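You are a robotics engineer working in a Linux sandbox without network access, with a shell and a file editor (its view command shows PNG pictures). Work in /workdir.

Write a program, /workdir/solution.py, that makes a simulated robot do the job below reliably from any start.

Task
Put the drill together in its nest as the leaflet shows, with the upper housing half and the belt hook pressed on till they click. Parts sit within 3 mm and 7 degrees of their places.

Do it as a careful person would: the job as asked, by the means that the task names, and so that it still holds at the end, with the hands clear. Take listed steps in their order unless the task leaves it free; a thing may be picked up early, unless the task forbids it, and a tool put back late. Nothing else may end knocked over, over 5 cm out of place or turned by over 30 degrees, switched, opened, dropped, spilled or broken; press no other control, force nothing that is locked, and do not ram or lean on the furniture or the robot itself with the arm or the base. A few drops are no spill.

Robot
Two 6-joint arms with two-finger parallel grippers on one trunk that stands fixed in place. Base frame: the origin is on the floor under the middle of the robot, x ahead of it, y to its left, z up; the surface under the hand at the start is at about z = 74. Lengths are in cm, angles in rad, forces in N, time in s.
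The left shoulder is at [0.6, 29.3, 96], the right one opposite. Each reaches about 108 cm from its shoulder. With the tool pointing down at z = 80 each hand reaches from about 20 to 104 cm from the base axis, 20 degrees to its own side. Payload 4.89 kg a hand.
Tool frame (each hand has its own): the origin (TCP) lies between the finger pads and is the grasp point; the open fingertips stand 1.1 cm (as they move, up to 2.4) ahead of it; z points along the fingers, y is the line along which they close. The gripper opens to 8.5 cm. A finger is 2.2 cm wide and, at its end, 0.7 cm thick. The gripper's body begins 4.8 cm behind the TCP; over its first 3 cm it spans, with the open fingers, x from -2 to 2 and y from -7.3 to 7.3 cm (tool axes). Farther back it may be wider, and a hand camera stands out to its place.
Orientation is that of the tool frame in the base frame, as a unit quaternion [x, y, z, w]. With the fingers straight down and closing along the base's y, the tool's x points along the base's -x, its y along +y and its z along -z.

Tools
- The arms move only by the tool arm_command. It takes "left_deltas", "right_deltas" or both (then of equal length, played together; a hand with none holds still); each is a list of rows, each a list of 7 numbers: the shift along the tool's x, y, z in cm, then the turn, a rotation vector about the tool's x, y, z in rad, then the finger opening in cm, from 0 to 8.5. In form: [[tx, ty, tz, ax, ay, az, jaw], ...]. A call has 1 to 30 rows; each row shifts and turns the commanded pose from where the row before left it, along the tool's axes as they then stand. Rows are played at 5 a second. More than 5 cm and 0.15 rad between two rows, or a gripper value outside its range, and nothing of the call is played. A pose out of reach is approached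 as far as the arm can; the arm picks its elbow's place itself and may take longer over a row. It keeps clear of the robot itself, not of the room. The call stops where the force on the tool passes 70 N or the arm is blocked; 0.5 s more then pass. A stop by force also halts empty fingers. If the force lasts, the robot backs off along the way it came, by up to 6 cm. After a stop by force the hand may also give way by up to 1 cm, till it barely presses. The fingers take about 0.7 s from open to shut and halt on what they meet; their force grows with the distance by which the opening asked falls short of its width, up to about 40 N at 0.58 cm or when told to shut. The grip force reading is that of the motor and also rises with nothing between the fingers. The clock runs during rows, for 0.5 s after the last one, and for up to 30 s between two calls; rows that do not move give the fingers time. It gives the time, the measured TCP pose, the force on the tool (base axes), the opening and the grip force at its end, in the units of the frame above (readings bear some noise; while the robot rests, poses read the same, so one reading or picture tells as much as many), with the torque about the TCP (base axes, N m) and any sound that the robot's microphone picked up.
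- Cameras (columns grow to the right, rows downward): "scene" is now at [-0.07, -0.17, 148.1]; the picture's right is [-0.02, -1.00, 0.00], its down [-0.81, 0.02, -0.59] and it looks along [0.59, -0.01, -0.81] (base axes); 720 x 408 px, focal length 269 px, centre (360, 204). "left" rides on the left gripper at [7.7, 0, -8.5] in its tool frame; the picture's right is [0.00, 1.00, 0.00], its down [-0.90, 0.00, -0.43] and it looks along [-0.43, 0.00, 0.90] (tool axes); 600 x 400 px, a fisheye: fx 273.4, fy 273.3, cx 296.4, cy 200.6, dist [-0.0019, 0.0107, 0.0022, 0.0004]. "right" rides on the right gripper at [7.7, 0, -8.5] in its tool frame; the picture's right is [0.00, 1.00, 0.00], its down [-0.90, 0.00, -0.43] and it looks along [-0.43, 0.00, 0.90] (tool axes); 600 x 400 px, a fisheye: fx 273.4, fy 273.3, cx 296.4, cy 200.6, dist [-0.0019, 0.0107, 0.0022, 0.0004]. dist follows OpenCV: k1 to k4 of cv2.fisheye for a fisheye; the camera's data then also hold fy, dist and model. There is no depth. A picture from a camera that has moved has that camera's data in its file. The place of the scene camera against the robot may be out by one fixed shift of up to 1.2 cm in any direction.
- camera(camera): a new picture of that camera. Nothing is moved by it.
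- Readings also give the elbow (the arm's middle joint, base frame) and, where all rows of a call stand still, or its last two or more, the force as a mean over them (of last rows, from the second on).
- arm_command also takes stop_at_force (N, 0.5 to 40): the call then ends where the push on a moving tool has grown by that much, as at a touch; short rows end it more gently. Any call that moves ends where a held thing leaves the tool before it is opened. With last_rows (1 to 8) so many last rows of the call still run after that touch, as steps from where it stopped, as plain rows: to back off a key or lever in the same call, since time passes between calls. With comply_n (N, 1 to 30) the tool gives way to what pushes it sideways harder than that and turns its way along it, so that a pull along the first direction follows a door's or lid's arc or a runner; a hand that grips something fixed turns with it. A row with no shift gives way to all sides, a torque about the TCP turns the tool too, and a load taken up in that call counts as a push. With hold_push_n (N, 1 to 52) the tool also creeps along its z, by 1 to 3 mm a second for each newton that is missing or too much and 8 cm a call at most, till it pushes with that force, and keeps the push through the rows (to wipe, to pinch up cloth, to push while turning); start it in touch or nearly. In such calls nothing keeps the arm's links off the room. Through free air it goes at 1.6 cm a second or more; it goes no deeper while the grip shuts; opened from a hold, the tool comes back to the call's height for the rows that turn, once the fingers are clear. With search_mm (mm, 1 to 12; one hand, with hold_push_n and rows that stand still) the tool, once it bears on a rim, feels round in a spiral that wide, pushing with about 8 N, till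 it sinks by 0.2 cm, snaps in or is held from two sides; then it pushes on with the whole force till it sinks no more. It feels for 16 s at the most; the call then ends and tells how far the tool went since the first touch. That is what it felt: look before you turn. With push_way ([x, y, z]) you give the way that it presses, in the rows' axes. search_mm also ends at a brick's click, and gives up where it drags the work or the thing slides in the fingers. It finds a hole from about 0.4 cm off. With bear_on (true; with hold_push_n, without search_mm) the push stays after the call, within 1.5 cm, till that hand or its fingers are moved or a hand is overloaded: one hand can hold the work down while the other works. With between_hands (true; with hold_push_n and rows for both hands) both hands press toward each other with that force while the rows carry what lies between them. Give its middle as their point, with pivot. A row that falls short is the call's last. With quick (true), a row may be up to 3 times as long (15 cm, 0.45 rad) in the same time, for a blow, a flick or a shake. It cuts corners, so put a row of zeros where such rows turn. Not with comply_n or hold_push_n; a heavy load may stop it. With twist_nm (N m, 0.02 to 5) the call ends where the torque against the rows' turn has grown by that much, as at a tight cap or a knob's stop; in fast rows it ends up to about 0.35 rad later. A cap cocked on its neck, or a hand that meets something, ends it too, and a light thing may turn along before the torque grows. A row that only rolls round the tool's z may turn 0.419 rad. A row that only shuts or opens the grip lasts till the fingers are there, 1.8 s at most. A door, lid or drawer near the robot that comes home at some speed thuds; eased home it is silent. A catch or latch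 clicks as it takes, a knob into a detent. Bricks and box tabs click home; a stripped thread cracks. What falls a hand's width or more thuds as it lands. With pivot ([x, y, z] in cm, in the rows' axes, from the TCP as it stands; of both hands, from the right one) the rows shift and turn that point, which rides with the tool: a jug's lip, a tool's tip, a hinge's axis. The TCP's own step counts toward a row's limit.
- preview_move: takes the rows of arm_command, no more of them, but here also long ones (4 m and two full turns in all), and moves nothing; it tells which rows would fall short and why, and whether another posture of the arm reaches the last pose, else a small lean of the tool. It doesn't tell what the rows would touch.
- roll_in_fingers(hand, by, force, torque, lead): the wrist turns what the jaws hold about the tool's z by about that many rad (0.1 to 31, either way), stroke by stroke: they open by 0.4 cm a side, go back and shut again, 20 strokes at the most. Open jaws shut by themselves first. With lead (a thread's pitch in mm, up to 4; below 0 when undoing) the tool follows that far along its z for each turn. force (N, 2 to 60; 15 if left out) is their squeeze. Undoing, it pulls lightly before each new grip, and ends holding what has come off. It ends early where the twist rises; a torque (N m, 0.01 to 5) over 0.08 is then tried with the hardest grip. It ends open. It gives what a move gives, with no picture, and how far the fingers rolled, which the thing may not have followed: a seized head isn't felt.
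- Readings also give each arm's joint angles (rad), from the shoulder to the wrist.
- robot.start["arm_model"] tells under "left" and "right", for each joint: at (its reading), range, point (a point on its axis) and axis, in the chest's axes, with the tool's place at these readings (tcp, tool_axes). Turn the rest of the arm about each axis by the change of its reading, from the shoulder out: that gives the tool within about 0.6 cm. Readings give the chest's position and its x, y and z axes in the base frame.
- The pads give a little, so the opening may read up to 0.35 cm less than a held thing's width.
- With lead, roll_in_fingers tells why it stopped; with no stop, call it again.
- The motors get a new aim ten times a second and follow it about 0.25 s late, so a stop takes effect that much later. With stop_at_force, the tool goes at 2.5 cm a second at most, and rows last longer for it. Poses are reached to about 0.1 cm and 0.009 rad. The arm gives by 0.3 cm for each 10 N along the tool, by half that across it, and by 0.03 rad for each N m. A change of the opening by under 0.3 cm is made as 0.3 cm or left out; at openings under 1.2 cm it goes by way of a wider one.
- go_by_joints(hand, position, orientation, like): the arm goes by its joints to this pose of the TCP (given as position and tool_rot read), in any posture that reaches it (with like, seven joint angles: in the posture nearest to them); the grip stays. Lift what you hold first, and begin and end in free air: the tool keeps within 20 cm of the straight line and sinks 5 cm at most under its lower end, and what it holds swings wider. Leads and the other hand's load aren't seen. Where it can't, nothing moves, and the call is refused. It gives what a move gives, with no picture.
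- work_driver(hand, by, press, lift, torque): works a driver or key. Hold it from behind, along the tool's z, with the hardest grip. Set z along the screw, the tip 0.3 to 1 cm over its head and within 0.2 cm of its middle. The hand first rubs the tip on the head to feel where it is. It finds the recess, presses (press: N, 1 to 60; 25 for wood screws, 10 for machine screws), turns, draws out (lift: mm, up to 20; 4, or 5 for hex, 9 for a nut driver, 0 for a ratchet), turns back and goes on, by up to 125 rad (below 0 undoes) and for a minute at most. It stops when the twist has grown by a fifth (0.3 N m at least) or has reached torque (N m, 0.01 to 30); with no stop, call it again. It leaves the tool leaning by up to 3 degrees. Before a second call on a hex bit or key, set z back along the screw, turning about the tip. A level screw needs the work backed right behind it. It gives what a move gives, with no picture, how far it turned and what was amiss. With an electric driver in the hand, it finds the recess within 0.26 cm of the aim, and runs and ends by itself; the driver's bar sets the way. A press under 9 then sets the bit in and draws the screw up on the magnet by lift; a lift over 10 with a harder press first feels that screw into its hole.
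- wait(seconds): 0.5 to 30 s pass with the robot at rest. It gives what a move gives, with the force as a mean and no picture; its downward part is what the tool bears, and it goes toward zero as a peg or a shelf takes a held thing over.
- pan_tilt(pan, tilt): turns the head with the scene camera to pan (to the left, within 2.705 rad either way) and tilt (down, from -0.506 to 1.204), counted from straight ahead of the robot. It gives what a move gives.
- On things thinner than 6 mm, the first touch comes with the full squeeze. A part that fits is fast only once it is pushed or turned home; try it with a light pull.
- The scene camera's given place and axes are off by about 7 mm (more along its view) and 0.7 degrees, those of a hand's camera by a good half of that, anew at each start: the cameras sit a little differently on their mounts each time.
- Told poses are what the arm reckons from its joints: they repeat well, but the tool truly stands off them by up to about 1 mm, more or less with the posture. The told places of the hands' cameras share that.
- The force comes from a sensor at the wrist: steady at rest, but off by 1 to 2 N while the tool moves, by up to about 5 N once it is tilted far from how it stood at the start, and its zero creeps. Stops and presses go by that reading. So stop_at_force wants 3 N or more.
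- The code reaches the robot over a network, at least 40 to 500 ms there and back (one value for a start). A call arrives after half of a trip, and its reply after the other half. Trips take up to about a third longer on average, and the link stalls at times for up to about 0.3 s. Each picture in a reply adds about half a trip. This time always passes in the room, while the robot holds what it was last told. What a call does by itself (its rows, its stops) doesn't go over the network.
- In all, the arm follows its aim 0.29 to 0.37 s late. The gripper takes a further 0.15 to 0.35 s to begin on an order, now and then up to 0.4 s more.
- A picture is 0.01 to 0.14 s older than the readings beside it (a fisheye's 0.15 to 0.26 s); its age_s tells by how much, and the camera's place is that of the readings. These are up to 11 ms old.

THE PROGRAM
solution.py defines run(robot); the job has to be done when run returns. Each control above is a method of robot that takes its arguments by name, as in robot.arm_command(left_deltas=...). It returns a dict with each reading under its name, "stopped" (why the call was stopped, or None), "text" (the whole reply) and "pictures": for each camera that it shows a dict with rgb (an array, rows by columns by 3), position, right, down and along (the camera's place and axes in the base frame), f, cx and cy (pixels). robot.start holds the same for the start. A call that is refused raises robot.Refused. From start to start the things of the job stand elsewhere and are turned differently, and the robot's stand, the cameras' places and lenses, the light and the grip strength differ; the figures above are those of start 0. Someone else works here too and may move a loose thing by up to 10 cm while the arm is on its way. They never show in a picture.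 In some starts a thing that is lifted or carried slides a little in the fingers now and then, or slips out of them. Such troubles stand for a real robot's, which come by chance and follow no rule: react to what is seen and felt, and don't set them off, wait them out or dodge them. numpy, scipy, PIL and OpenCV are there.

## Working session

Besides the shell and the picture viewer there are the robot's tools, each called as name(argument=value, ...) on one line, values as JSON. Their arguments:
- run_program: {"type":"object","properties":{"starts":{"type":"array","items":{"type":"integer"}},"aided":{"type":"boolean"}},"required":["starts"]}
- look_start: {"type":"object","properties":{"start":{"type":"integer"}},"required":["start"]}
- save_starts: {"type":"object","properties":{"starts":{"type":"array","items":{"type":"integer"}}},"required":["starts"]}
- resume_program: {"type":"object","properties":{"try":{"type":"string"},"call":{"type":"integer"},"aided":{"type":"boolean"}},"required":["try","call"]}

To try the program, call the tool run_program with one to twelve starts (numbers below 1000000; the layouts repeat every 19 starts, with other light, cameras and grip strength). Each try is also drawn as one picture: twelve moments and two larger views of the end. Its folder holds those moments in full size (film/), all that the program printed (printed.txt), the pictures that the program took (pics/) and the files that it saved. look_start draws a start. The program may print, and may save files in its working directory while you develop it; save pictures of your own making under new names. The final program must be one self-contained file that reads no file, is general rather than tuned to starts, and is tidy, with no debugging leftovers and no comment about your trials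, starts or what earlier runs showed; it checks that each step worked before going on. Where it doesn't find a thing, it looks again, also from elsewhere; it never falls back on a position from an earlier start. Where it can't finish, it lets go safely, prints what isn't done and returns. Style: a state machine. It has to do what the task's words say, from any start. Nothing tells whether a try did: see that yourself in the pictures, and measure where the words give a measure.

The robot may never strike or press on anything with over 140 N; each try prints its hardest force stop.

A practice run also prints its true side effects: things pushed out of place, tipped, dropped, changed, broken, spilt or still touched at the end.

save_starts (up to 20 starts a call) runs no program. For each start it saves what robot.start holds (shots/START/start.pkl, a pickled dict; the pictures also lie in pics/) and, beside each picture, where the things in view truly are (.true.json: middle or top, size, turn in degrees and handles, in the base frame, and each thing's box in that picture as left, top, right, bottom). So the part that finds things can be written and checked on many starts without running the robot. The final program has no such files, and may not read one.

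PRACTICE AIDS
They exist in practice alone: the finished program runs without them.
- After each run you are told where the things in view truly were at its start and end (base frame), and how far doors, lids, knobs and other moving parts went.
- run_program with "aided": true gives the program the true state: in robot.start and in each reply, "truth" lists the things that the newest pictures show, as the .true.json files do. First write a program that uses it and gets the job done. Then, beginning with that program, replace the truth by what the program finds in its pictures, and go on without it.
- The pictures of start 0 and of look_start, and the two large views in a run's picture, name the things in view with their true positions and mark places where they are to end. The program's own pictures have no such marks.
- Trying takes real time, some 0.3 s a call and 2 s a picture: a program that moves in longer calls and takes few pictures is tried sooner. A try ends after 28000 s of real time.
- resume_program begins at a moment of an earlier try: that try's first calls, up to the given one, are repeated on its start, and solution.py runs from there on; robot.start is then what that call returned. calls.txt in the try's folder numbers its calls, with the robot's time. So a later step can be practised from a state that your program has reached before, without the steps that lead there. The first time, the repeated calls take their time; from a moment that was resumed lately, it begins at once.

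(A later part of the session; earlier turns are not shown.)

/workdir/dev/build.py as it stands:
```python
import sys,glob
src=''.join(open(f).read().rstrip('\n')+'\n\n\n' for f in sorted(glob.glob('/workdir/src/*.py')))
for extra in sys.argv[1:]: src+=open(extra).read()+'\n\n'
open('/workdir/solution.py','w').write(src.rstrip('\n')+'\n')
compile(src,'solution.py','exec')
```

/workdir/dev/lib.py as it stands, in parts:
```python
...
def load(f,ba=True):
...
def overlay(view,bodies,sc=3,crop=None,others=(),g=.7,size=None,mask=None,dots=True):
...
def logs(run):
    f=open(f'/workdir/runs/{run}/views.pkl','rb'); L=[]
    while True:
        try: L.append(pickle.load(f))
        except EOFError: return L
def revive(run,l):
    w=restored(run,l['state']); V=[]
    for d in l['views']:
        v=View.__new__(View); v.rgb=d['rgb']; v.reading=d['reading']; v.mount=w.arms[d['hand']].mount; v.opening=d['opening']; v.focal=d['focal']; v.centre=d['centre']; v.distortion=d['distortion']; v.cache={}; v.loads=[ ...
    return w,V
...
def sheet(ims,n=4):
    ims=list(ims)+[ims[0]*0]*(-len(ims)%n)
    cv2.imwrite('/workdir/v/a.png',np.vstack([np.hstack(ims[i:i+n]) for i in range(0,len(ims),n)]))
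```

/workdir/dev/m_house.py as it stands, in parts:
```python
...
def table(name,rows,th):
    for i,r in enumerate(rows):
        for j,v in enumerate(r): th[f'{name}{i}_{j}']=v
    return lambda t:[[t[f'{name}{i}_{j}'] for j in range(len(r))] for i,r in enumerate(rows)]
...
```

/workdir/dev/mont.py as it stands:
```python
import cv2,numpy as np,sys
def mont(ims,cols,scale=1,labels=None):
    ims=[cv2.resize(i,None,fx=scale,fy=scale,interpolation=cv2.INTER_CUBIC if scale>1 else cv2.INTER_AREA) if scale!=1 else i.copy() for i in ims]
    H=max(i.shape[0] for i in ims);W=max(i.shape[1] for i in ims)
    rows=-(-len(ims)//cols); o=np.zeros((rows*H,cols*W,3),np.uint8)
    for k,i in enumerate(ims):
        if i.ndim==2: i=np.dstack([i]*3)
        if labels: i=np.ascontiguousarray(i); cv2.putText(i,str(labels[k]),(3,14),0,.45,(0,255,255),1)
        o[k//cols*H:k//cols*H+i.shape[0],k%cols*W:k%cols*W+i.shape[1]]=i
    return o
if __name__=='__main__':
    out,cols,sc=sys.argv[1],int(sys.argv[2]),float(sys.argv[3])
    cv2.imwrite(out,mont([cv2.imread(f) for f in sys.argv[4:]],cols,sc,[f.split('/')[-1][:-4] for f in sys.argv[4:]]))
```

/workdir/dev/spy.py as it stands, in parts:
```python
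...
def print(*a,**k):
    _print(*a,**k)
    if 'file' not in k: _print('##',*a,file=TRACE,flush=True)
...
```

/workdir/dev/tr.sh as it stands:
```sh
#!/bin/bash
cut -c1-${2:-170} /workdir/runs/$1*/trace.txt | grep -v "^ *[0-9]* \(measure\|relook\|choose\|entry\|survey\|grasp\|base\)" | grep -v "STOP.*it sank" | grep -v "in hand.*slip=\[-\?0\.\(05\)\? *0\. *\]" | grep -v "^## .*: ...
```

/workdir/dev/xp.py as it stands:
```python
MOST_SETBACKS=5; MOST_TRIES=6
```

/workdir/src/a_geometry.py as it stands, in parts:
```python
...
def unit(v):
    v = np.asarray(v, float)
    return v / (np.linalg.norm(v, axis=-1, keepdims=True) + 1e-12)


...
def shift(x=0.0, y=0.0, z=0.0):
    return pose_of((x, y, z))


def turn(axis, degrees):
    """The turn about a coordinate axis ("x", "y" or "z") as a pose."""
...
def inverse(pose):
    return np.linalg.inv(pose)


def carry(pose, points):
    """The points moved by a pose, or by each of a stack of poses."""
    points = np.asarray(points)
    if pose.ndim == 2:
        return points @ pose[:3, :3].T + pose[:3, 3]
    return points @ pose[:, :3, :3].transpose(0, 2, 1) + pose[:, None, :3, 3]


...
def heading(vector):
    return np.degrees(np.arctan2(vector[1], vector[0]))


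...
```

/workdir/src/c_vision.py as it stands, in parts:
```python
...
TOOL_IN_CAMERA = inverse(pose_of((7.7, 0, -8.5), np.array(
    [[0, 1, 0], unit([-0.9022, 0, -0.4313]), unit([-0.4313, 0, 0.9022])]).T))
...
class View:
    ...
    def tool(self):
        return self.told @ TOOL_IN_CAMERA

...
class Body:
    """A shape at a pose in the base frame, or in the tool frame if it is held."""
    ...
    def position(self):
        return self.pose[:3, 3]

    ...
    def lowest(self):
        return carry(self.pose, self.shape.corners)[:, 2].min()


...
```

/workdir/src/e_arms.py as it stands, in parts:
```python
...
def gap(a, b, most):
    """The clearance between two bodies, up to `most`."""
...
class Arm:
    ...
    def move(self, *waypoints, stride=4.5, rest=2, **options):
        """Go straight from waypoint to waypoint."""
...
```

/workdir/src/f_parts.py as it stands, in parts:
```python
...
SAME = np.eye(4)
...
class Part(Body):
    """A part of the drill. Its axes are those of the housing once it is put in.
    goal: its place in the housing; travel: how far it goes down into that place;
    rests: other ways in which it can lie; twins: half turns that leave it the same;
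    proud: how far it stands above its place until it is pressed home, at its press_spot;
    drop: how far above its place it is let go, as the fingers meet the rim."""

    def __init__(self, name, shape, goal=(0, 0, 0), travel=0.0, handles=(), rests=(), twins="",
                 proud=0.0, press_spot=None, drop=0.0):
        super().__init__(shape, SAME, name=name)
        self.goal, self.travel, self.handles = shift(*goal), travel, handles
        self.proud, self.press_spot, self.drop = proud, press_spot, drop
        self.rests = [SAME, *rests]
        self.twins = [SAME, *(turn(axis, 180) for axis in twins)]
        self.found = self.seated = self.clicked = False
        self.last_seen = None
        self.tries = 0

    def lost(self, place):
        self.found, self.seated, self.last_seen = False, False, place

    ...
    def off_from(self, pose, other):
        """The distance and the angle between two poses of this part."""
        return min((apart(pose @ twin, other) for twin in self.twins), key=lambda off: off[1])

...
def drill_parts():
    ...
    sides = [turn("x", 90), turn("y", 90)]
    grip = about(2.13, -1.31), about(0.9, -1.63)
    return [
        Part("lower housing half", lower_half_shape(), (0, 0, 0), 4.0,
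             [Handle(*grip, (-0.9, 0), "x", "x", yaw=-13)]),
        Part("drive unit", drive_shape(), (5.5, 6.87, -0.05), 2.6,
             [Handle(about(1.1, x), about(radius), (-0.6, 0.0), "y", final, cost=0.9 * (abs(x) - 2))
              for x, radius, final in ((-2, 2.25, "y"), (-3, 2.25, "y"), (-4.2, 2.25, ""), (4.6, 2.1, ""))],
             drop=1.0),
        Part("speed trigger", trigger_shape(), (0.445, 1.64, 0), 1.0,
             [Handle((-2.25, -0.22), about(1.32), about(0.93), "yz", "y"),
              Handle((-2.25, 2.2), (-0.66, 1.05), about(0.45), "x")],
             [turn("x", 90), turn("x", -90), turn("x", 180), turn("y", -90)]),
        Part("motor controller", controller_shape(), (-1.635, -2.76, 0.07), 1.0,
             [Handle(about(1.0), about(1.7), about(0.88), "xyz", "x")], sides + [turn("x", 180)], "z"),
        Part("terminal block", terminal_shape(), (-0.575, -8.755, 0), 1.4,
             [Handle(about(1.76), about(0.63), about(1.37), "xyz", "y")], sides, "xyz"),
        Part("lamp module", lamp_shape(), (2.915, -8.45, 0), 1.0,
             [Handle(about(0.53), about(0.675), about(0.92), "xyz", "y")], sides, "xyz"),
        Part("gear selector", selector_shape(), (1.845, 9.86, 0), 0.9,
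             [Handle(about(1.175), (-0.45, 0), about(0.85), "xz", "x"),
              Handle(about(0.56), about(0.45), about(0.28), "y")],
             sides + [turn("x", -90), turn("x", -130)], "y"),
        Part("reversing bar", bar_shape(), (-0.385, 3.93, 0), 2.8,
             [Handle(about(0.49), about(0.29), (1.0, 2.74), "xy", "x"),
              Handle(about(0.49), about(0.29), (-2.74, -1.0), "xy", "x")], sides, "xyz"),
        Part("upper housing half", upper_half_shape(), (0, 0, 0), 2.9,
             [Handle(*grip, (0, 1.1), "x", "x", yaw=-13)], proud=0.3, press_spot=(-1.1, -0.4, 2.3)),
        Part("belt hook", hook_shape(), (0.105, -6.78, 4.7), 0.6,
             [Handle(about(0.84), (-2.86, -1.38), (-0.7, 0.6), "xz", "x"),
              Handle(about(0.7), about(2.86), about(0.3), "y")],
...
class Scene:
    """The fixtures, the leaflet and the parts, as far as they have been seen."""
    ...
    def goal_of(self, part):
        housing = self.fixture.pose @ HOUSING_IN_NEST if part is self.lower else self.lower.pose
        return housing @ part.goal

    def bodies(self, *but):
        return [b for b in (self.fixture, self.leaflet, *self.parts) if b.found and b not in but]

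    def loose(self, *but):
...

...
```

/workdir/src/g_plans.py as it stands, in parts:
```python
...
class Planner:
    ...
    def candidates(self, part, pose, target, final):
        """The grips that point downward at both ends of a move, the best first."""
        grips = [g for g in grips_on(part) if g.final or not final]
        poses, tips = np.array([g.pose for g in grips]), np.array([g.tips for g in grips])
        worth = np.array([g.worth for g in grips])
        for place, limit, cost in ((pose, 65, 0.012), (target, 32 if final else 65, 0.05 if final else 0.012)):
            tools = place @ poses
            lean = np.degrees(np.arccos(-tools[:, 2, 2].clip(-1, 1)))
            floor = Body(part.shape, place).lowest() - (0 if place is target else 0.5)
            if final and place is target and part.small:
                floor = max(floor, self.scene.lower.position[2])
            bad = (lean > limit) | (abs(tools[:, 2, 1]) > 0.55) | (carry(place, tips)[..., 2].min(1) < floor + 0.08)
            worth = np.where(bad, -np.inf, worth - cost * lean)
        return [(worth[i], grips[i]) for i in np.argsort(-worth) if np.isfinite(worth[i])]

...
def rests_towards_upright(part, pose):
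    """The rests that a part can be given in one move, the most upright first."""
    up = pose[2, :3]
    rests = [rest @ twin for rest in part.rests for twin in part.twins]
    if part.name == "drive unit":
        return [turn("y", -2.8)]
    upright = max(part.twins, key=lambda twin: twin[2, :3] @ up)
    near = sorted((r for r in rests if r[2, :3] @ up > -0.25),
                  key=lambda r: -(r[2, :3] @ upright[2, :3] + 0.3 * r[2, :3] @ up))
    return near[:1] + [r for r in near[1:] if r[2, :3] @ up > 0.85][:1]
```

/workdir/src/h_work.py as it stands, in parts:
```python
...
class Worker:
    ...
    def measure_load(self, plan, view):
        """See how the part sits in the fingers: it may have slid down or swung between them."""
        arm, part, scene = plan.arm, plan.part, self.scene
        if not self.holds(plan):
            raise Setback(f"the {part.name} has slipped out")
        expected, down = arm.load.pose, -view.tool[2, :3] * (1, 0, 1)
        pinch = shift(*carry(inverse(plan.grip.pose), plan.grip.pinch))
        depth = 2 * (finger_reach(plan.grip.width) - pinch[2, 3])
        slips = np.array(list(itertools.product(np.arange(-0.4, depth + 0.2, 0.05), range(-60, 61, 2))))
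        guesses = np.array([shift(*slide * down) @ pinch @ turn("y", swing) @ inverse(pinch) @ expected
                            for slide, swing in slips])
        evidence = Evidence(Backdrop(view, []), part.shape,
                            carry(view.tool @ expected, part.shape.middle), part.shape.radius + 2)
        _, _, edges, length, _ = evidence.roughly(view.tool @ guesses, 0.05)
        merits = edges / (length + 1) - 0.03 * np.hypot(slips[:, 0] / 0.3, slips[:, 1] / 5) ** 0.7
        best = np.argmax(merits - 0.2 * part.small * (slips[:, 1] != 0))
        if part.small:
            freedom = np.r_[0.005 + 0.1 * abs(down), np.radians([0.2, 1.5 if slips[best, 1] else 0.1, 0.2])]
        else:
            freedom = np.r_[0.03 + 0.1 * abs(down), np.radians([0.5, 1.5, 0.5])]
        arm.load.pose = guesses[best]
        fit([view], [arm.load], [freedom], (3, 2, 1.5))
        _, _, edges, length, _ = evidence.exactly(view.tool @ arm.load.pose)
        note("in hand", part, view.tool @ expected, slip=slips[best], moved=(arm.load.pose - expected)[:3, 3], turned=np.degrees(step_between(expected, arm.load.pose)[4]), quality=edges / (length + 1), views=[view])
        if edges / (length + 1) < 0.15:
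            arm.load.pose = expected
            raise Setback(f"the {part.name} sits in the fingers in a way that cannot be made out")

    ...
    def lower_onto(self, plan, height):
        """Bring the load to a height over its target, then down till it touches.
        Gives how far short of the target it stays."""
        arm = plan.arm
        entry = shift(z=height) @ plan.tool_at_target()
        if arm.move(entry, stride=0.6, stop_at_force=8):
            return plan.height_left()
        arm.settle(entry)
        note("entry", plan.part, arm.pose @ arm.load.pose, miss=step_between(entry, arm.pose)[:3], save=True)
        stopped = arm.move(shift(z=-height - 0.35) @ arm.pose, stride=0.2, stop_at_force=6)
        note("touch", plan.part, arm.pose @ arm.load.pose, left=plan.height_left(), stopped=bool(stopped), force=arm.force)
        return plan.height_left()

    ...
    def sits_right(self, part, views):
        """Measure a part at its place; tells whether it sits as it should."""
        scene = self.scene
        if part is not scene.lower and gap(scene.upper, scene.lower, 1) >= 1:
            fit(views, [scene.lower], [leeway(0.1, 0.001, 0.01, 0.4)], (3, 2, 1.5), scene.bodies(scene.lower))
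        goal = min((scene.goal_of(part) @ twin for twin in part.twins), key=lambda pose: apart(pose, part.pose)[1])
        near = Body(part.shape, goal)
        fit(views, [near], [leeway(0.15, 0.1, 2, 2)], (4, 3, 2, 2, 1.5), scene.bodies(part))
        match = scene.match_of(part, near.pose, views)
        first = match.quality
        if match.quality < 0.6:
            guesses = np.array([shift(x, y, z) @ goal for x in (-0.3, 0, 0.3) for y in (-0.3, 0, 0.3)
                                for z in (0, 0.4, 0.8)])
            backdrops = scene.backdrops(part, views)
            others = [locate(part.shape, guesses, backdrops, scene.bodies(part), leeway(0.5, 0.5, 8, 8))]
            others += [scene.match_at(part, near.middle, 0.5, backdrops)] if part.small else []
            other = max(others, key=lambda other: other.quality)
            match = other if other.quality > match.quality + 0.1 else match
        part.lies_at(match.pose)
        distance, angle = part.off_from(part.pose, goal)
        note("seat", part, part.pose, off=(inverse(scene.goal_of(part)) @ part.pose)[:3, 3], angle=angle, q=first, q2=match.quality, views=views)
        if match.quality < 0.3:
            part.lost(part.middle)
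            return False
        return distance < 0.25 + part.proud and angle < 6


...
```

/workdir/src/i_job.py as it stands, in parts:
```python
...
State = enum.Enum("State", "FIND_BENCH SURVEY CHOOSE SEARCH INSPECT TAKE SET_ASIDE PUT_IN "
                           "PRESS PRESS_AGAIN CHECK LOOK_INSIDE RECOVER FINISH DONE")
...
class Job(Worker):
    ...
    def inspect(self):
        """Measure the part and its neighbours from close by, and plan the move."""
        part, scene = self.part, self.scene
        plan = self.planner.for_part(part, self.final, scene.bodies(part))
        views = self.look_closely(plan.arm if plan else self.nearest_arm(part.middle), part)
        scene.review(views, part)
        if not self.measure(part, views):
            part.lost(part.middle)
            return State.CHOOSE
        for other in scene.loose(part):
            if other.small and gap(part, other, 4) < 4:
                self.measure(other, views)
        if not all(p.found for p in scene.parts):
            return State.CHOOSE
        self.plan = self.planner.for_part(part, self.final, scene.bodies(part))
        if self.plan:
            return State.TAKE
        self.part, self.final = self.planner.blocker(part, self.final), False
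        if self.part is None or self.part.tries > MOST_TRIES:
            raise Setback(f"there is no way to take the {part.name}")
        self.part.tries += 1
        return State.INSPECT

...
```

```bash
cd /workdir; python - <<'EOF'
import re
def sub(f,a,b):
    s=open(f).read(); assert s.count(a)==1,(f,a,s.count(a)); open(f,'w').write(s.replace(a,b))
f='src/f_parts.py'
sub(f,'''    drop: how far above its place it is let go, as the fingers meet the rim."""''','''    drop: how far above its place it is let go, as the fingers meet the rim;
    stance: how it is best stood upright on the table."""''')
sub(f,'''proud=0.0, press_spot=None, drop=0.0):''','''proud=0.0, press_spot=None, drop=0.0, stance=SAME):''')
sub(f,'''        self.proud, self.press_spot, self.drop = proud, press_spot, drop
''','''        self.proud, self.press_spot, self.drop, self.stance = proud, press_spot, drop, stance
''')
sub(f,'''             drop=1.0),''','''             drop=1.0, stance=turn("y", -2.8)),''')
sub(f,'''turn("x", -130)], "y"),''','''turn("x", -130)], "y", stance=turn("x", -3)),''')
f='src/g_plans.py'
sub(f,'''        for place, limit, cost in ((pose, 65, 0.012), (target, 32 if final else 65, 0.05 if final else 0.012)):
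            tools = place @ poses
            lean = np.degrees(np.arccos(-tools[:, 2, 2].clip(-1, 1)))
            floor = Body(part.shape, place).lowest() - (0 if place is target else 0.5)
            if final and place is target and part.small:
                floor = max(floor, self.scene.lower.position[2])
            bad = (lean > limit) | (abs(tools[:, 2, 1]) > 0.55) | (carry(place, tips)[..., 2].min(1) < floor + 0.08)
            worth = np.where(bad, -np.inf, worth - cost * lean)
''','''        for place, limit, cost in ((pose, 65, 0.012), (target, 32 if final else 65, 0.05 if final else 0.02)):
            tools = place @ poses
            lean = np.degrees(np.arccos(-tools[:, 2, 2].clip(-1, 1)))
            floor = Body(part.shape, place).lowest() - (0 if place is target else 0.5)
            if final and place is target and part.small:
                floor = max(floor, self.scene.lower.position[2])
            room = carry(place, tips)[..., 2].min(1) - floor
            bad = (lean > limit) | (abs(tools[:, 2, 1]) > 0.55) | (room < 0.08)
            worth = np.where(bad, -np.inf, worth - cost * lean - (0 if final else 4) * (0.35 - room).clip(0))
''')
sub(f,'''    rests = [rest @ twin for rest in part.rests for twin in part.twins]
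    if part.name == "drive unit":
        return [turn("y", -2.8)]
''','''    rests = [rest @ twin for rest in (part.stance, *part.rests[1:]) for twin in part.twins]
''')
sub(f,'''    return near[:1] + [r for r in near[1:] if r[2, :3] @ up > 0.85][:1]''','''    return near[:1] + [r for r in near[1:] if r[2, :3] @ up > 0.85][:1] or [part.stance]''')
f='src/h_work.py'
sub(f,'''        """See how the part sits in the fingers: it may have slid down or swung between them."""''','''        """See how the part sits in the fingers: it may have slid down or swung between them.
        Where the camera looks along the way down, only a shift across that can be seen."""''')
sub(f,'''        depth = 2 * (finger_reach''','''        across = np.cross((0, 1, 0), unit(pinch[:3, 3] - inverse(TOOL_IN_CAMERA)[:3, 3]))
        down = down if abs(down @ across) > 0.35 else across
        depth = 2 * (finger_reach''')
sub(f,'''        stopped = arm.move(shift(z=-height - 0.35) @ arm.pose, stride=0.2, stop_at_force=6)''','''        beyond = 0.35 if plan.final and plan.part.drop else 0.6
        stopped = arm.move(shift(z=-height - beyond) @ arm.pose, stride=0.2, stop_at_force=6)''')
sub(f,'''        if match.quality < 0.3:
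            part.lost(part.middle)
            return False
        return distance < 0.25 + part.proud and angle < 6
''','''        if match.quality < 0.2:
            part.lost(part.middle)
        return part.found and scene.at_goal(part)
''')
sub('src/f_parts.py','''    def bodies(self, *but):''','''    def at_goal(self, part):
        distance, angle = part.off_from(part.pose, self.goal_of(part))
        return distance < 0.25 + part.proud and angle < 6

    def bodies(self, *but):''')
f='src/i_job.py'
sub(f,'''        for other in scene.loose(part):
            if other.small and gap(part, other, 4) < 4:''','''        if self.final and part in scene.inner and scene.at_goal(part):
            part.seated = True
            return State.CHOOSE
        for other in scene.loose(part):
            if other.small and gap(part, other, 4) < 4:''')
EOF
export OMP_NUM_THREADS=1 OPENBLAS_NUM_THREADS=1
python - <<'EOF'
import sys; sys.path.insert(0,'/workdir/dev')
from lib import *
print(np.cross((0,1,0),unit(np.array([0,0,2.])-inverse(TOOL_IN_CAMERA)[:3,3])))
S=Scene(); d=S.parts[1]; print(rests_towards_upright(d,turn('y',20)), rests_towards_upright(S.parts[6],turn('x',90)))
EOF
(python dev/tplan.py 1,7,12,13,9 > v/o1.txt & python dev/tplan.py 2,15,17,4,6 > v/o2.txt; wait); cat v/o1.txt v/o2.txt
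```

```text
[ 0.806 -0.     0.591]
[array([[ 0.999,  0.   , -0.049,  0.   ],
       [ 0.   ,  1.   ,  0.   ,  0.   ],
       [ 0.049,  0.   ,  0.999,  0.   ],
       [ 0.   ,  0.   ,  0.   ,  1.   ]])] [array([[ 1.   ,  0.   ,  0.   ,  0.   ],
       [ 0.   ,  0.999,  0.052,  0.   ],
       [ 0.   , -0.052,  0.999,  0.   ],
       [ 0.   ,  0.   ,  0.   ,  1.   ]]), array([[ 1.,  0.,  0.,  0.],
       [ 0.,  0., -1.,  0.],
       [ 0.,  1.,  0.,  0.],
       [ 0.,  0.,  0.,  1.]])]
1: [trigger r~w2.6+0.8,1/0,0.9] [module l~w1.1+1.6,1/0,0.6] half l>w4.3+1.6,0/0,0.5 unit l>w4.5+1.6,3/0,0.1 trig l>w2.6+1.6,0/0,0.5 cont l>w2.0+1.6,1/0,0.5 bloc r~w3.5+0.8,28/60,-0.6 r>w1.3+1.6,0/0,0.9 modu r>w1.4+1.6,0/0,-0.1 sele r~w2.4+1.6,58/27,-2.1 l>w2.4+1.6,12/15,-2.0 bar r>w1.0+1.6,16/15,-0.2 half l>w4.3+1.6,0/0,0.6 hook r>w1.7+1.6,1/0,0.5  22
7: [trigger l~w4.5+1.6,1/0,0.1] [controller l~w3.4+1.6,1/0,0.9] [module r~w1.1+1.6,1/0,0.6] half l>w4.3+1.6,8/0,0.5 unit r>w4.5+1.6,0/0,0.1 trig r>w2.6+1.6,0/0,0.5 cont l>w2.0+1.6,0/0,0.5 bloc r~w3.5+1.6,28/60,0.4 r>w1.3+1.6,0/0,0.9 modu l>w1.4+1.6,0/0,-0.1 sele l>w2.4+1.6,1/0,-1.9 bar r>w1.0+1.6,2/0,-0.3 half l>w4.3+1.6,0/0,0.5 hook l>w1.7+1.6,0/0,0.5  12
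12: [controller r~w3.4+1.6,9/15,0.8] half l>w4.3+1.6,3/0,0.5 unit r>w4.5+1.6,3/0,0.1 trig r>w2.6+1.6,1/0,0.5 cont l>w2.0+1.6,0/0,0.5 bloc r>w1.3+1.6,1/0,0.9 modu r~w1.1+1.6,28/60,-0.3 l>w1.4+1.6,0/0,-0.1 sele r>w2.4+1.6,19/30,-1.7 bar r>w1.0+1.6,3/0,-0.3 half l>w4.3+1.6,0/0,0.6 hook l>w1.7+1.6,1/0,0.2  11
13: [unit r~w4.5+1.6,3/3,0.3] [module r~w1.1+1.6,1/0,-0.1] half l>w4.3+1.6,0/0,0.5 unit r>w4.5+1.6,3/0,0.1 trig l~w1.9+1.6,3/0,0.9 l~w4.5+1.6,30/60,-0.5 l>w2.6+1.6,0/0,0.5 cont r>w2.0+1.6,11/0,0.5 bloc r>w1.3+0.8,2/0,0.7 modu l>w1.4+1.6,0/0,-0.1 sele r>w2.4+1.6,1/0,-1.9 bar r>w1.0+1.6,2/0,-0.3 half l>w4.3+1.6,1/0,0.6 hook l>w1.7+1.6,0/0,0.5  20
9: [module l~w1.1+1.6,2/0,0.6] half l>w4.3+1.6,1/0,0.5 unit r>w4.5+1.6,3/0,0.1 trig r>w2.6+1.6,2/0,0.5 cont l>w2.0+1.6,3/0,0.5 bloc r>w1.3+1.6,1/0,0.9 modu r>w1.4+1.6,0/0,-0.1 sele l>w2.4+1.6,18/30,-1.7 bar r>w1.0+1.6,2/0,-0.3 half l>w4.3+1.6,0/0,0.6 hook l>w1.7+1.6,0/0,0.5  7
2: [unit r~w4.2+1.6,3/3,-2.1] half l>w4.3+1.6,0/0,0.5 unit l>w4.5+1.6,3/0,0.1 trig l>w2.6+1.6,1/0,0.5 cont r>w2.0+1.6,8/0,0.5 bloc l~w3.5+0.8,28/60,0.6 r>w1.3+1.6,0/0,0.9 modu r~w1.4+1.6,59/30,-1.3 r>w1.4+1.6,0/0,-0.1 sele r>w2.4+1.6,14/15,-2.0 bar r>w1.0+1.6,1/0,-0.3 half l>w4.3+1.6,0/0,0.5 hook l>w1.7+1.6,1/0,0.5  17
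15: [unit r~w4.2+1.6,0/3,-2.1] [module l~w1.1+1.6,1/0,-0.1] half r>w4.3+1.6,5/0,0.5 unit l>w4.5+1.6,3/0,0.1 trig r>w2.6+1.6,1/0,0.5 cont l~w3.4+1.6,50/45,-0.1 l>w2.0+1.6,0/0,0.5 bloc r~w3.5+1.6,62/30,-0.0 r>w1.3+1.6,0/0,0.9 modu r>w1.4+1.6,0/0,-0.1 sele r~w0.9+1.6,2/3,-0.5 l>w2.4+1.6,3/0,-1.9 bar r>w1.0+1.6,1/0,-0.3 half l>w4.3+1.6,0/0,0.5 hook l>w1.7+1.6,1/0,0.5  25
17: half l>w4.3+1.6,3/0,0.5 unit r>w4.5+1.6,3/0,0.1 trig r>w2.6+1.6,1/0,0.5 cont l>w2.0+1.6,5/0,0.5 bloc r>w1.3+1.6,0/0,0.6 modu r>w1.4+1.6,0/0,-0.1 sele r~w1.7+1.6,8/0,-1.2 r~w2.4+1.6,60/33,-3.0 l>w2.4+1.6,3/0,-1.9 bar r>w1.0+1.6,2/0,-0.3 half l>w4.3+1.6,0/0,0.5 hook l>w1.7+1.6,0/0,0.5  6
4: [controller r~w2.0+1.6,2/0,0.7] [module r~w1.1+1.6,2/0,0.6] half l>w4.3+1.6,3/0,0.5 unit r>w4.5+1.6,5/0,0.1 trig r>w2.6+1.6,12/0,0.5 cont r>w2.0+1.6,0/0,0.5 bloc r>w1.3+1.6,2/0,0.9 modu l>w1.4+1.6,0/0,-0.1 sele r>w2.4+1.6,16/15,-2.0 bar r>w1.0+1.6,1/0,-0.3 half l>w4.3+1.6,1/0,0.6 hook l>w1.7+1.6,1/0,0.5  11
6: [trigger r~w2.6+1.6,21/0,0.6] [block r~w3.5+1.6,1/0,0.9] [module r~w1.4+1.6,1/0,0.3] half l>w4.3+1.6,0/0,0.5 unit r>w4.5+1.6,3/0,0.1 trig l>w2.6+1.6,0/0,0.5 cont r>w2.0+1.6,19/0,0.5 bloc l>w1.3+1.6,0/0,0.9 modu r>w1.4+1.6,0/0,-0.1 sele r>w2.4+1.6,2/0,-1.9 bar r>w1.0+1.6,1/0,-0.3 half l>w4.3+1.6,0/0,0.5 hook r>w1.7+0.8,1/0,0.2  15
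```

```bash
cd /workdir; python dev/build.py dev/spy.py dev/xp.py
```

```text
(no output)
```

run_program(starts=[55], aided=true)

```text
start 55: the program ran to its end; ended at 1230 s after 451 calls; force stops 0; side effects: none; picture: runs/024_start55/film.png
truly, at the start (base frame, cm): lower housing half middle [45.4, 19.9, 75.9], turned 132.0 degrees; drive unit middle [46.9, -21.2, 76.5], turned -105.0 degrees; speed trigger middle [66.6, -42.4, 74.9], turned 58.0 degrees; motor controller middle [79.4, 13.5, 74.9], turned -139.0 degrees; terminal block middle [58.9, -36.7, 76.0], turned -176.0 degrees; lamp module middle [77.1, -37.3, 74.9], turned -162.0 degrees; gear selector middle [51.7, 1.0, 74.5], turned 82.0 degrees; reversing bar middle [56.5, -33.5, 77.4], turned -90.0 degrees; upper housing half middle [73.2, 43.9, 76.3], turned 60.0 degrees; belt hook middle [49.6, 42.3, 74.7], turned -170.0 degrees; leaflet middle [97.2, 4.6, 87.3], turned -87.0 degrees
truly, at the end (base frame, cm): lower housing half middle [65.0, 8.8, 77.1], turned -90.0 degrees; drive unit middle [71.9, 3.4, 78.8], turned -90.0 degrees; speed trigger middle [66.6, 8.5, 78.8], turned -90.0 degrees; motor controller middle [62.3, 10.5, 78.9], turned -90.0 degrees; terminal block middle [56.3, 9.5, 78.8], turned -90.0 degrees; lamp module middle [56.5, 5.9, 78.8], turned -90.0 degrees; gear selector middle [75.2, 6.8, 79.1], turned -82.0 degrees; reversing bar middle [68.9, 9.2, 78.8], turned -90.0 degrees; upper housing half middle [41.5, 2.1, 76.3], turned 180.0 degrees; belt hook middle [49.6, 42.3, 74.7], turned -170.0 degrees
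lower housing half: in place
drive unit: in place
speed trigger: in place
motor controller: in place
terminal block: in place
lamp module: in place
gear selector: in place
reversing bar: in place
upper housing half: not in place yet
TAKE: the upper housing half did not come up
INSPECT: there is no way to take the gear selector
Not done: gear selector, upper housing half, belt hook.
```

```bash
cd /workdir; dev/tr.sh 024 210 | tail -62
```

```text
 41 touch lower left=0.03 stopped=True force=[0.3 0.1 1. ]
 49 seat lower off=[-0.01 -0.    0.04] angle=0.50 q=0.84 q2=0.84 | e-t[-0.06  0.03 -0.01] t0
 67 in hand drive slip=[0.15 0.  ] moved=[-0.02  0.    0.09] turned=0.37 quality=0.53 | e-t[0.11 0.17 0.05] t3
 71 touch drive left=-0.38 stopped=False force=[-1.2 -0.7 -6.3]
 79 seat drive off=[ 0.07 -0.06 -0.04] angle=0.31 q=0.58 q2=0.58 | e-t[ 0.06  0.16 -0.09] t2
 94 in hand speed slip=[0.15 0.  ] moved=[0.   0.   0.13] turned=-0.00 quality=0.49 | e-t[-0.02 -0.1   0.18] t4
 97 touch speed left=0.09 stopped=True force=[-0.6 -1.3  1. ]
105 seat speed off=[-0.08 -0.06 -0.02] angle=0.87 q=0.70 q2=0.70 | e-t[ 0.03 -0.01 -0.01] t0
124 touch motor left=0.06 stopped=True force=[0.8 0.2 0.7]
132 seat motor off=[-0.02 -0.04  0.1 ] angle=0.38 q=0.72 q2=0.72 | e-t[ 0.06 -0.03  0.07] t0
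154 touch termina left=-0.09 stopped=True force=[-0.6 -0.6  1.8]
162 seat termina off=[-0.04  0.03 -0.11] angle=0.76 q=0.78 q2=0.78 | e-t[ 0.1  -0.01 -0.11] t0
182 touch lamp left=-0.01 stopped=True force=[-0.3 -0.9  0.7]
190 seat lamp off=[-0.06  0.01 -0.07] angle=1.57 q=0.69 q2=0.69 | e-t[ 0.06 -0.03 -0.07] t0
205 in hand gear slip=[-0.1  0. ] moved=[-0.03 -0.   -0.04] turned=0.00 quality=0.60 | e-t[ 0.06 -0.   -0.08] t4
210 touch gear left=0.06 stopped=True force=[-0.5 -1.2 -0.7]
236 touch gear left=0.18 stopped=True force=[0.1 0.1 1.1]
244 seat gear off=[ 0.01 -0.03  0.04] angle=0.36 q=0.58 q2=0.58 | e-t[-0.04 -0.03  0.04] t0
267 touch reversi left=-0.11 stopped=True force=[-1.  -1.4 -0.1]
275 seat reversi off=[ 0.04 -0.05 -0.07] angle=0.68 q=0.54 q2=0.54 | e-t[-0.08 -0.08 -0.07] t1
279 seat drive off=[ 0.11 -0.05 -0.07] angle=0.60 q=0.52 q2=0.52 | e-t[ 0.08  0.18 -0.11] t2
279 seat speed off=[-0.05 -0.03 -0.01] angle=0.88 q=0.69 q2=0.69 | e-t[ 0.06 -0.01  0.  ] t0
279 seat motor off=[-0.02  0.01 -0.04] angle=0.28 q=0.68 q2=0.68 | e-t[ 0.1   0.01 -0.07] t0
279 seat termina off=[ 0.01  0.   -0.06] angle=1.42 q=0.60 q2=0.60 | e-t[-0.   -0.08 -0.06] t0
279 seat lamp off=[-0.05  0.04 -0.06] angle=0.51 q=0.54 q2=0.54 | e-t[ 0.04 -0.01 -0.06] t0
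279 seat gear off=[ 0.07  0.09 -0.06] angle=9.73 q=0.44 q2=0.54 | e-t[ 0.11 -0.05 -0.06] t0
283 seat gear off=[-0.03 -0.04 -0.1 ] angle=0.47 q=0.55 q2=0.55 | e-t[ 0.01  0.05 -0.1 ] t0
283 seat reversi off=[ 0.01 -0.02 -0.08] angle=1.19 q=0.61 q2=0.61 | e-t[-0.04 -0.06 -0.08] t1
305 in hand upper slip=[ 0.4 -4. ] moved=[-0.04  0.    0.22] turned=-3.83 quality=0.30 | e-t[0.14 0.05 0.33] t1
307 touch upper left=0.83 stopped=True force=[0.  0.4 1.9]
   NEW 308 {'the left tool went since the first touch': [0.12, 0.31, -0.38]}
308 search upper off=[-0.03  0.22  0.42] | left joints allow a turn about the tool's z of: [2.967, -2.967] the left tool went since the first touch: [0.12, 0.31, -0.38] stopped in row 2 (left hand): it sank and
308 prepress upper
   NEW 313 {'the left tool went since the first touch': [0.0, 0.04, 0.0]}
313 search upper off=[-0.01  0.24  0.36] | left joints allow a turn about the tool's z of: [2.967, -2.967] the left tool went since the first touch: [0.0, 0.04, 0.0] stopped in row 2 (left hand): it sank and be
313 pressed upper left=0.39 clicked=False
321 seat upper off=[-0.21 -0.04  0.62] angle=4.32 q=0.45 q2=0.69 | e-t[ 0.03 -0.   -0.01] t3
## upper housing half: not in place yet
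   STOP 332 stopped in row 4 (left hand): the held thing left the tool; the commanded pose is now the measured one
## TAKE: the upper housing half did not come up
379 in hand upper slip=[-0.1  0. ] moved=[-0.02 -0.01 -0.09] turned=0.60 quality=0.77 | e-t[ 0.08 -0.07 -0.14] t4
384 touch upper left=-0.03 stopped=True force=[ 0.  -0.5 -0.1]
392 seat drive off=[ 0.09 -0.02  0.07] angle=0.38 q=0.54 q2=0.54 | e-t[0.01 0.15 0.02] t7
392 seat speed off=[-0.03 -0.06  0.09] angle=0.78 q=0.74 q2=0.74 | e-t[ 0.05 -0.06  0.1 ] t0
392 seat motor off=[-0.01 -0.04  0.07] angle=1.00 q=0.73 q2=0.73 | e-t[-0.02 -0.02  0.04] t0
392 seat termina off=[-0.05  0.08  0.07] angle=0.89 q=0.68 q2=0.68 | e-t[ 0.1  -0.03  0.07] t0
392 seat lamp off=[ 0.04 -0.01  0.01] angle=0.62 q=0.43 q2=0.43 | e-t[ 0.11 -0.01  0.01] t0
392 seat gear off=[0.24 0.24 0.46] angle=31.26 q=0.24 q2=0.71 | e-t[-0.03 -0.08  0.16] t31
396 seat gear off=[0.22 0.23 0.43] angle=29.18 q=0.09 q2=0.64 | e-t[-0.05 -0.04  0.13] t31
396 seat reversi off=[ 0.02 -0.06 -0.01] angle=0.48 q=0.48 q2=0.48 | e-t[ 0.05 -0.01 -0.01] t1
## INSPECT: there is no way to take the gear selector
## Not done: gear selector, upper housing half, belt hook.
PROF survey=[8, 45, 18, 8] inspect=[130, 217, 69, 30] take=[21, 195, 117, 16] put_in=[3, 193, 91, 10] check=[1, 73, 36, 18] set_aside=[1, 42, 20, 2] look_inside=[6, 37, 16, 8] press=[0, 45, 9, 0] recover=[0, 3,
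```

```bash
cd /workdir; awk '$1>=283 && $1<=345 || /^(##|   )/' runs/024_start55/trace.txt | cut -c1-330 | head -50; sed -n '300,335p' runs/024_start55/calls.txt | cut -c1-200 | tr '\n' ';'; cat dev/t11.py dev/t14.py
```

```text
## lower housing half: in place
## drive unit: in place
## speed trigger: in place
## motor controller: in place
## terminal block: in place
## lamp module: in place
## gear selector: in place
## reversing bar: in place
283 seat gear off=[-0.03 -0.04 -0.1 ] angle=0.47 q=0.55 q2=0.55 | e-t[ 0.01  0.05 -0.1 ] t0
283 seat reversi off=[ 0.01 -0.02 -0.08] angle=1.19 q=0.61 q2=0.61 | e-t[-0.04 -0.06 -0.08] t1
288 measure upper quality=1.07 share=0.99 | e-t[-0.03 -0.07  0.01] t0
291 relook upper distance=0.02 angle=0.05 quality=1.04 share=1.00 | e-t[-0.04 -0.05  0.01] t0
298 grasp upper miss=[ 0.01  0.03 -0.01] width=4.25 want=4.26 force=33.70
301 in hand upper slip=[0.05 0.  ] moved=[-0.04 -0.02  0.07] turned=0.31 quality=0.78 | e-t[-0.03 -0.06  0.03] t0
305 in hand upper slip=[ 0.4 -4. ] moved=[-0.04  0.    0.22] turned=-3.83 quality=0.30 | e-t[0.14 0.05 0.33] t1
305 base lower moved=[0.03 0.02 0.  ] | e-t[-0.06 -0.02 -0.05] t0
306 entry upper miss=[-0.03 -0.02 -0.04]
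307 touch upper left=0.83 stopped=True force=[0.  0.4 1.9]
   NEW 308 {'the left tool went since the first touch': [0.12, 0.31, -0.38]}
   STOP 308 stopped in row 2 (left hand): it sank and bears again, or is held from two sides; the commanded pose is now the measured one
308 search upper off=[-0.03  0.22  0.42] | left joints allow a turn about the tool's z of: [2.967, -2.967] the left tool went since the first touch: [0.12, 0.31, -0.38] stopped in row 2 (left hand): it sank and bears again, or is held from two sides; the commanded pose is now the measured one
308 prepress upper
   NEW 313 {'the left tool went since the first touch': [0.0, 0.04, 0.0]}
   STOP 313 stopped in row 2 (left hand): it sank and bears again, or is held from two sides; the commanded pose is now the measured one
313 search upper off=[-0.01  0.24  0.36] | left joints allow a turn about the tool's z of: [2.967, -2.967] the left tool went since the first touch: [0.0, 0.04, 0.0] stopped in row 2 (left hand): it sank and bears again, or is held from two sides; the commanded pose is now the measured one
313 pressed upper left=0.39 clicked=False
321 seat upper off=[-0.21 -0.04  0.62] angle=4.32 q=0.45 q2=0.69 | e-t[ 0.03 -0.   -0.01] t3
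## upper housing half: not in place yet
321 choose upper
325 measure upper quality=0.71 share=1.00 | e-t[ 0.03  0.   -0.06] t3
327 relook upper distance=0.04 angle=0.09 quality=0.71 share=0.79 | e-t[ 0.06 -0.03 -0.06] t3
331 grasp upper miss=[-0.01  0.    0.03] width=4.25 want=4.26 force=34.10
   STOP 332 stopped in row 4 (left hand): the held thing left the tool; the commanded pose is now the measured one
## TAKE: the upper housing half did not come up
335 choose upper
344 measure upper quality=-0.30 share=0.17 | e-t[ 5.89 -4.59 -5.3 ] t4
## INSPECT: there is no way to take the gear selector
## Not done: gear selector, upper housing half, belt hook.
300 740.5 s arm_command;301 740.9 s camera;302 745.5 s arm_command;303 745.8 s camera;304 749.3 s arm_command;305 749.7 s camera;306 752.1 s arm_command;307 756.0 s arm_command;308 772.8 s arm_command;309 775.7 s arm_command;310 778.7 s arm_command;311 781.7 s arm_command;312 783.9 s arm_command;313 793.3 s arm_command;314 795.5 s arm_command;315 797.3 s arm_command;316 799.1 s arm_command;317 801.5 s arm_command;318 804.6 s arm_command;319 804.9 s camera;320 810.7 s arm_command;321 811.0 s camera;322 818.4 s arm_command;323 818.7 s camera;324 824.5 s arm_command;325 824.8 s camera;326 833.2 s arm_command;327 833.6 s camera;328 836.0 s arm_command;329 837.6 s arm_command;330 840.2 s arm_command;331 842.6 s arm_command;332 844.4 s arm_command;333 846.8 s arm_command;334 848.5 s arm_command;335 850.3 s arm_command;from lib import *
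run=sys.argv[1]; ims=[]
for l in logs(run):
    if l['tag']==sys.argv[2] and sys.argv[3] in l['name']:
        w,V=revive(run,l); p=[q for q in w.scene.parts if q.name==l['name']][0]
        print(l['n'],{k:v for k,v in l['truth'][p.name].items() if k!='box'})
        for v in V:
            b=Body(p.shape,l['pose'])
            ims+=[overlay(v,[],crop=(b.middle,p.shape.radius+1),size=640),overlay(v,[b],crop=(b.middle,p.shape.radius+1),size=640,others=w.scene.bodies(p))]
ims=ims[:4]
cv2.imwrite('v/a.png',mont(ims,2) if False else np.vstack([np.hstack(ims[i:i+2]) for i in range(0,len(ims),2)]))
from lib import *
for f in sorted(glob.glob('runs/0*/views.pkl')):
  run=f.split('/')[1]
  try: L=logs(run)
  except Exception as e: print(run,e); continue
  for l in L:
    if l['tag']=='in hand' and 'housing' in l['name']:
        try: w,V=revive(run,l)
        except Exception as e: print(run,'x',e); continue
        v=V[0]; p=w.plan.part; g=w.plan.grip
        e=inverse(g.pose)
        b=Body(p.shape,e,True)
        fit([v],[b],[np.r_[.1,.2,.15,np.radians([1.5,1.5,2])]],(8,6,5,4,3,2,2,1.5))
        ev=Evidence(Backdrop(v,[]),p.shape,carry(v.tool@e,p.shape.middle),p.shape.radius+2)
        q=lambda x:(lambda r:r[2]/(r[3]+1))(ev.exactly(v.tool@x))
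        H=p.handles[0].pose
        d=step_between(e@H,b.pose@H); t=l['truth'][p.name]
        print(run,l['n'],p.name[:5],'hand',w.plan.arm.name[0],'x.y',g.pose[1,0].round(1),'w',round(v.opening,2),'d',d[:3],np.degrees(d[3:]).round(1),'q',round(q(e),2),round(q(b.pose),2),'e-t',carry(v.tool@b.pose,p.shape.middle)-t['centre'],t['tilt'],round(np.degrees(np.arccos((v.tool@b.pose)[2,2])),1))
```

```bash
cd /workdir; export OMP_NUM_THREADS=1 OPENBLAS_NUM_THREADS=1; cat > dev/t22.py <<'EOF'
from lib import *
run=sys.argv[1]; ims=[]
for l in logs(run):
    if l['tag']=='in hand' and l['n'] in map(int,sys.argv[2].split(',')):
        w,V=revive(run,l); v=V[0]; p=w.plan.part; arm=w.plan.arm
        t=l['truth'][p.name]; print(l['n'],{k:x for k,x in t.items() if k!='box'},'w',v.opening)
        e=inverse(v.tool)@l['pose']; 
        print('exp',carry(l['pose'],p.shape.middle),heading(l['pose'][:3,0]),'meas',carry(v.tool@arm.load.pose,p.shape.middle),heading((v.tool@arm.load.pose)[:3,0]))
        ims+=[overlay(v,[Body(p.shape,e,True)],sc=1.3),overlay(v,[Body(p.shape,arm.load.pose,True)],sc=1.3)]
sheet(ims,2)
EOF
python dev/t22.py 024_start55 301,305
```

```text
301 {'name': 'upper housing half', 'centre': [73.2, 44.0, 83.8], 'size': [12.4, 20.0, 4.6], 'yaw': 60.0, 'tilt': 0, 'foot_top_z': [81.5, 86.2]} w 4.25
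exp [73.17 43.94 83.83] 59.701285260703685 meas [73.152 43.997 83.764] 59.568716159838594
305 {'name': 'upper housing half', 'centre': [64.8, 8.7, 85.6], 'size': [12.4, 20.0, 4.6], 'yaw': -93.0, 'tilt': 1, 'foot_top_z': [83.0, 88.2]} w 4.14
exp [64.94   8.748 85.931] -90.18130348815212 meas [64.834  8.773 85.702] -90.24233783381848
```

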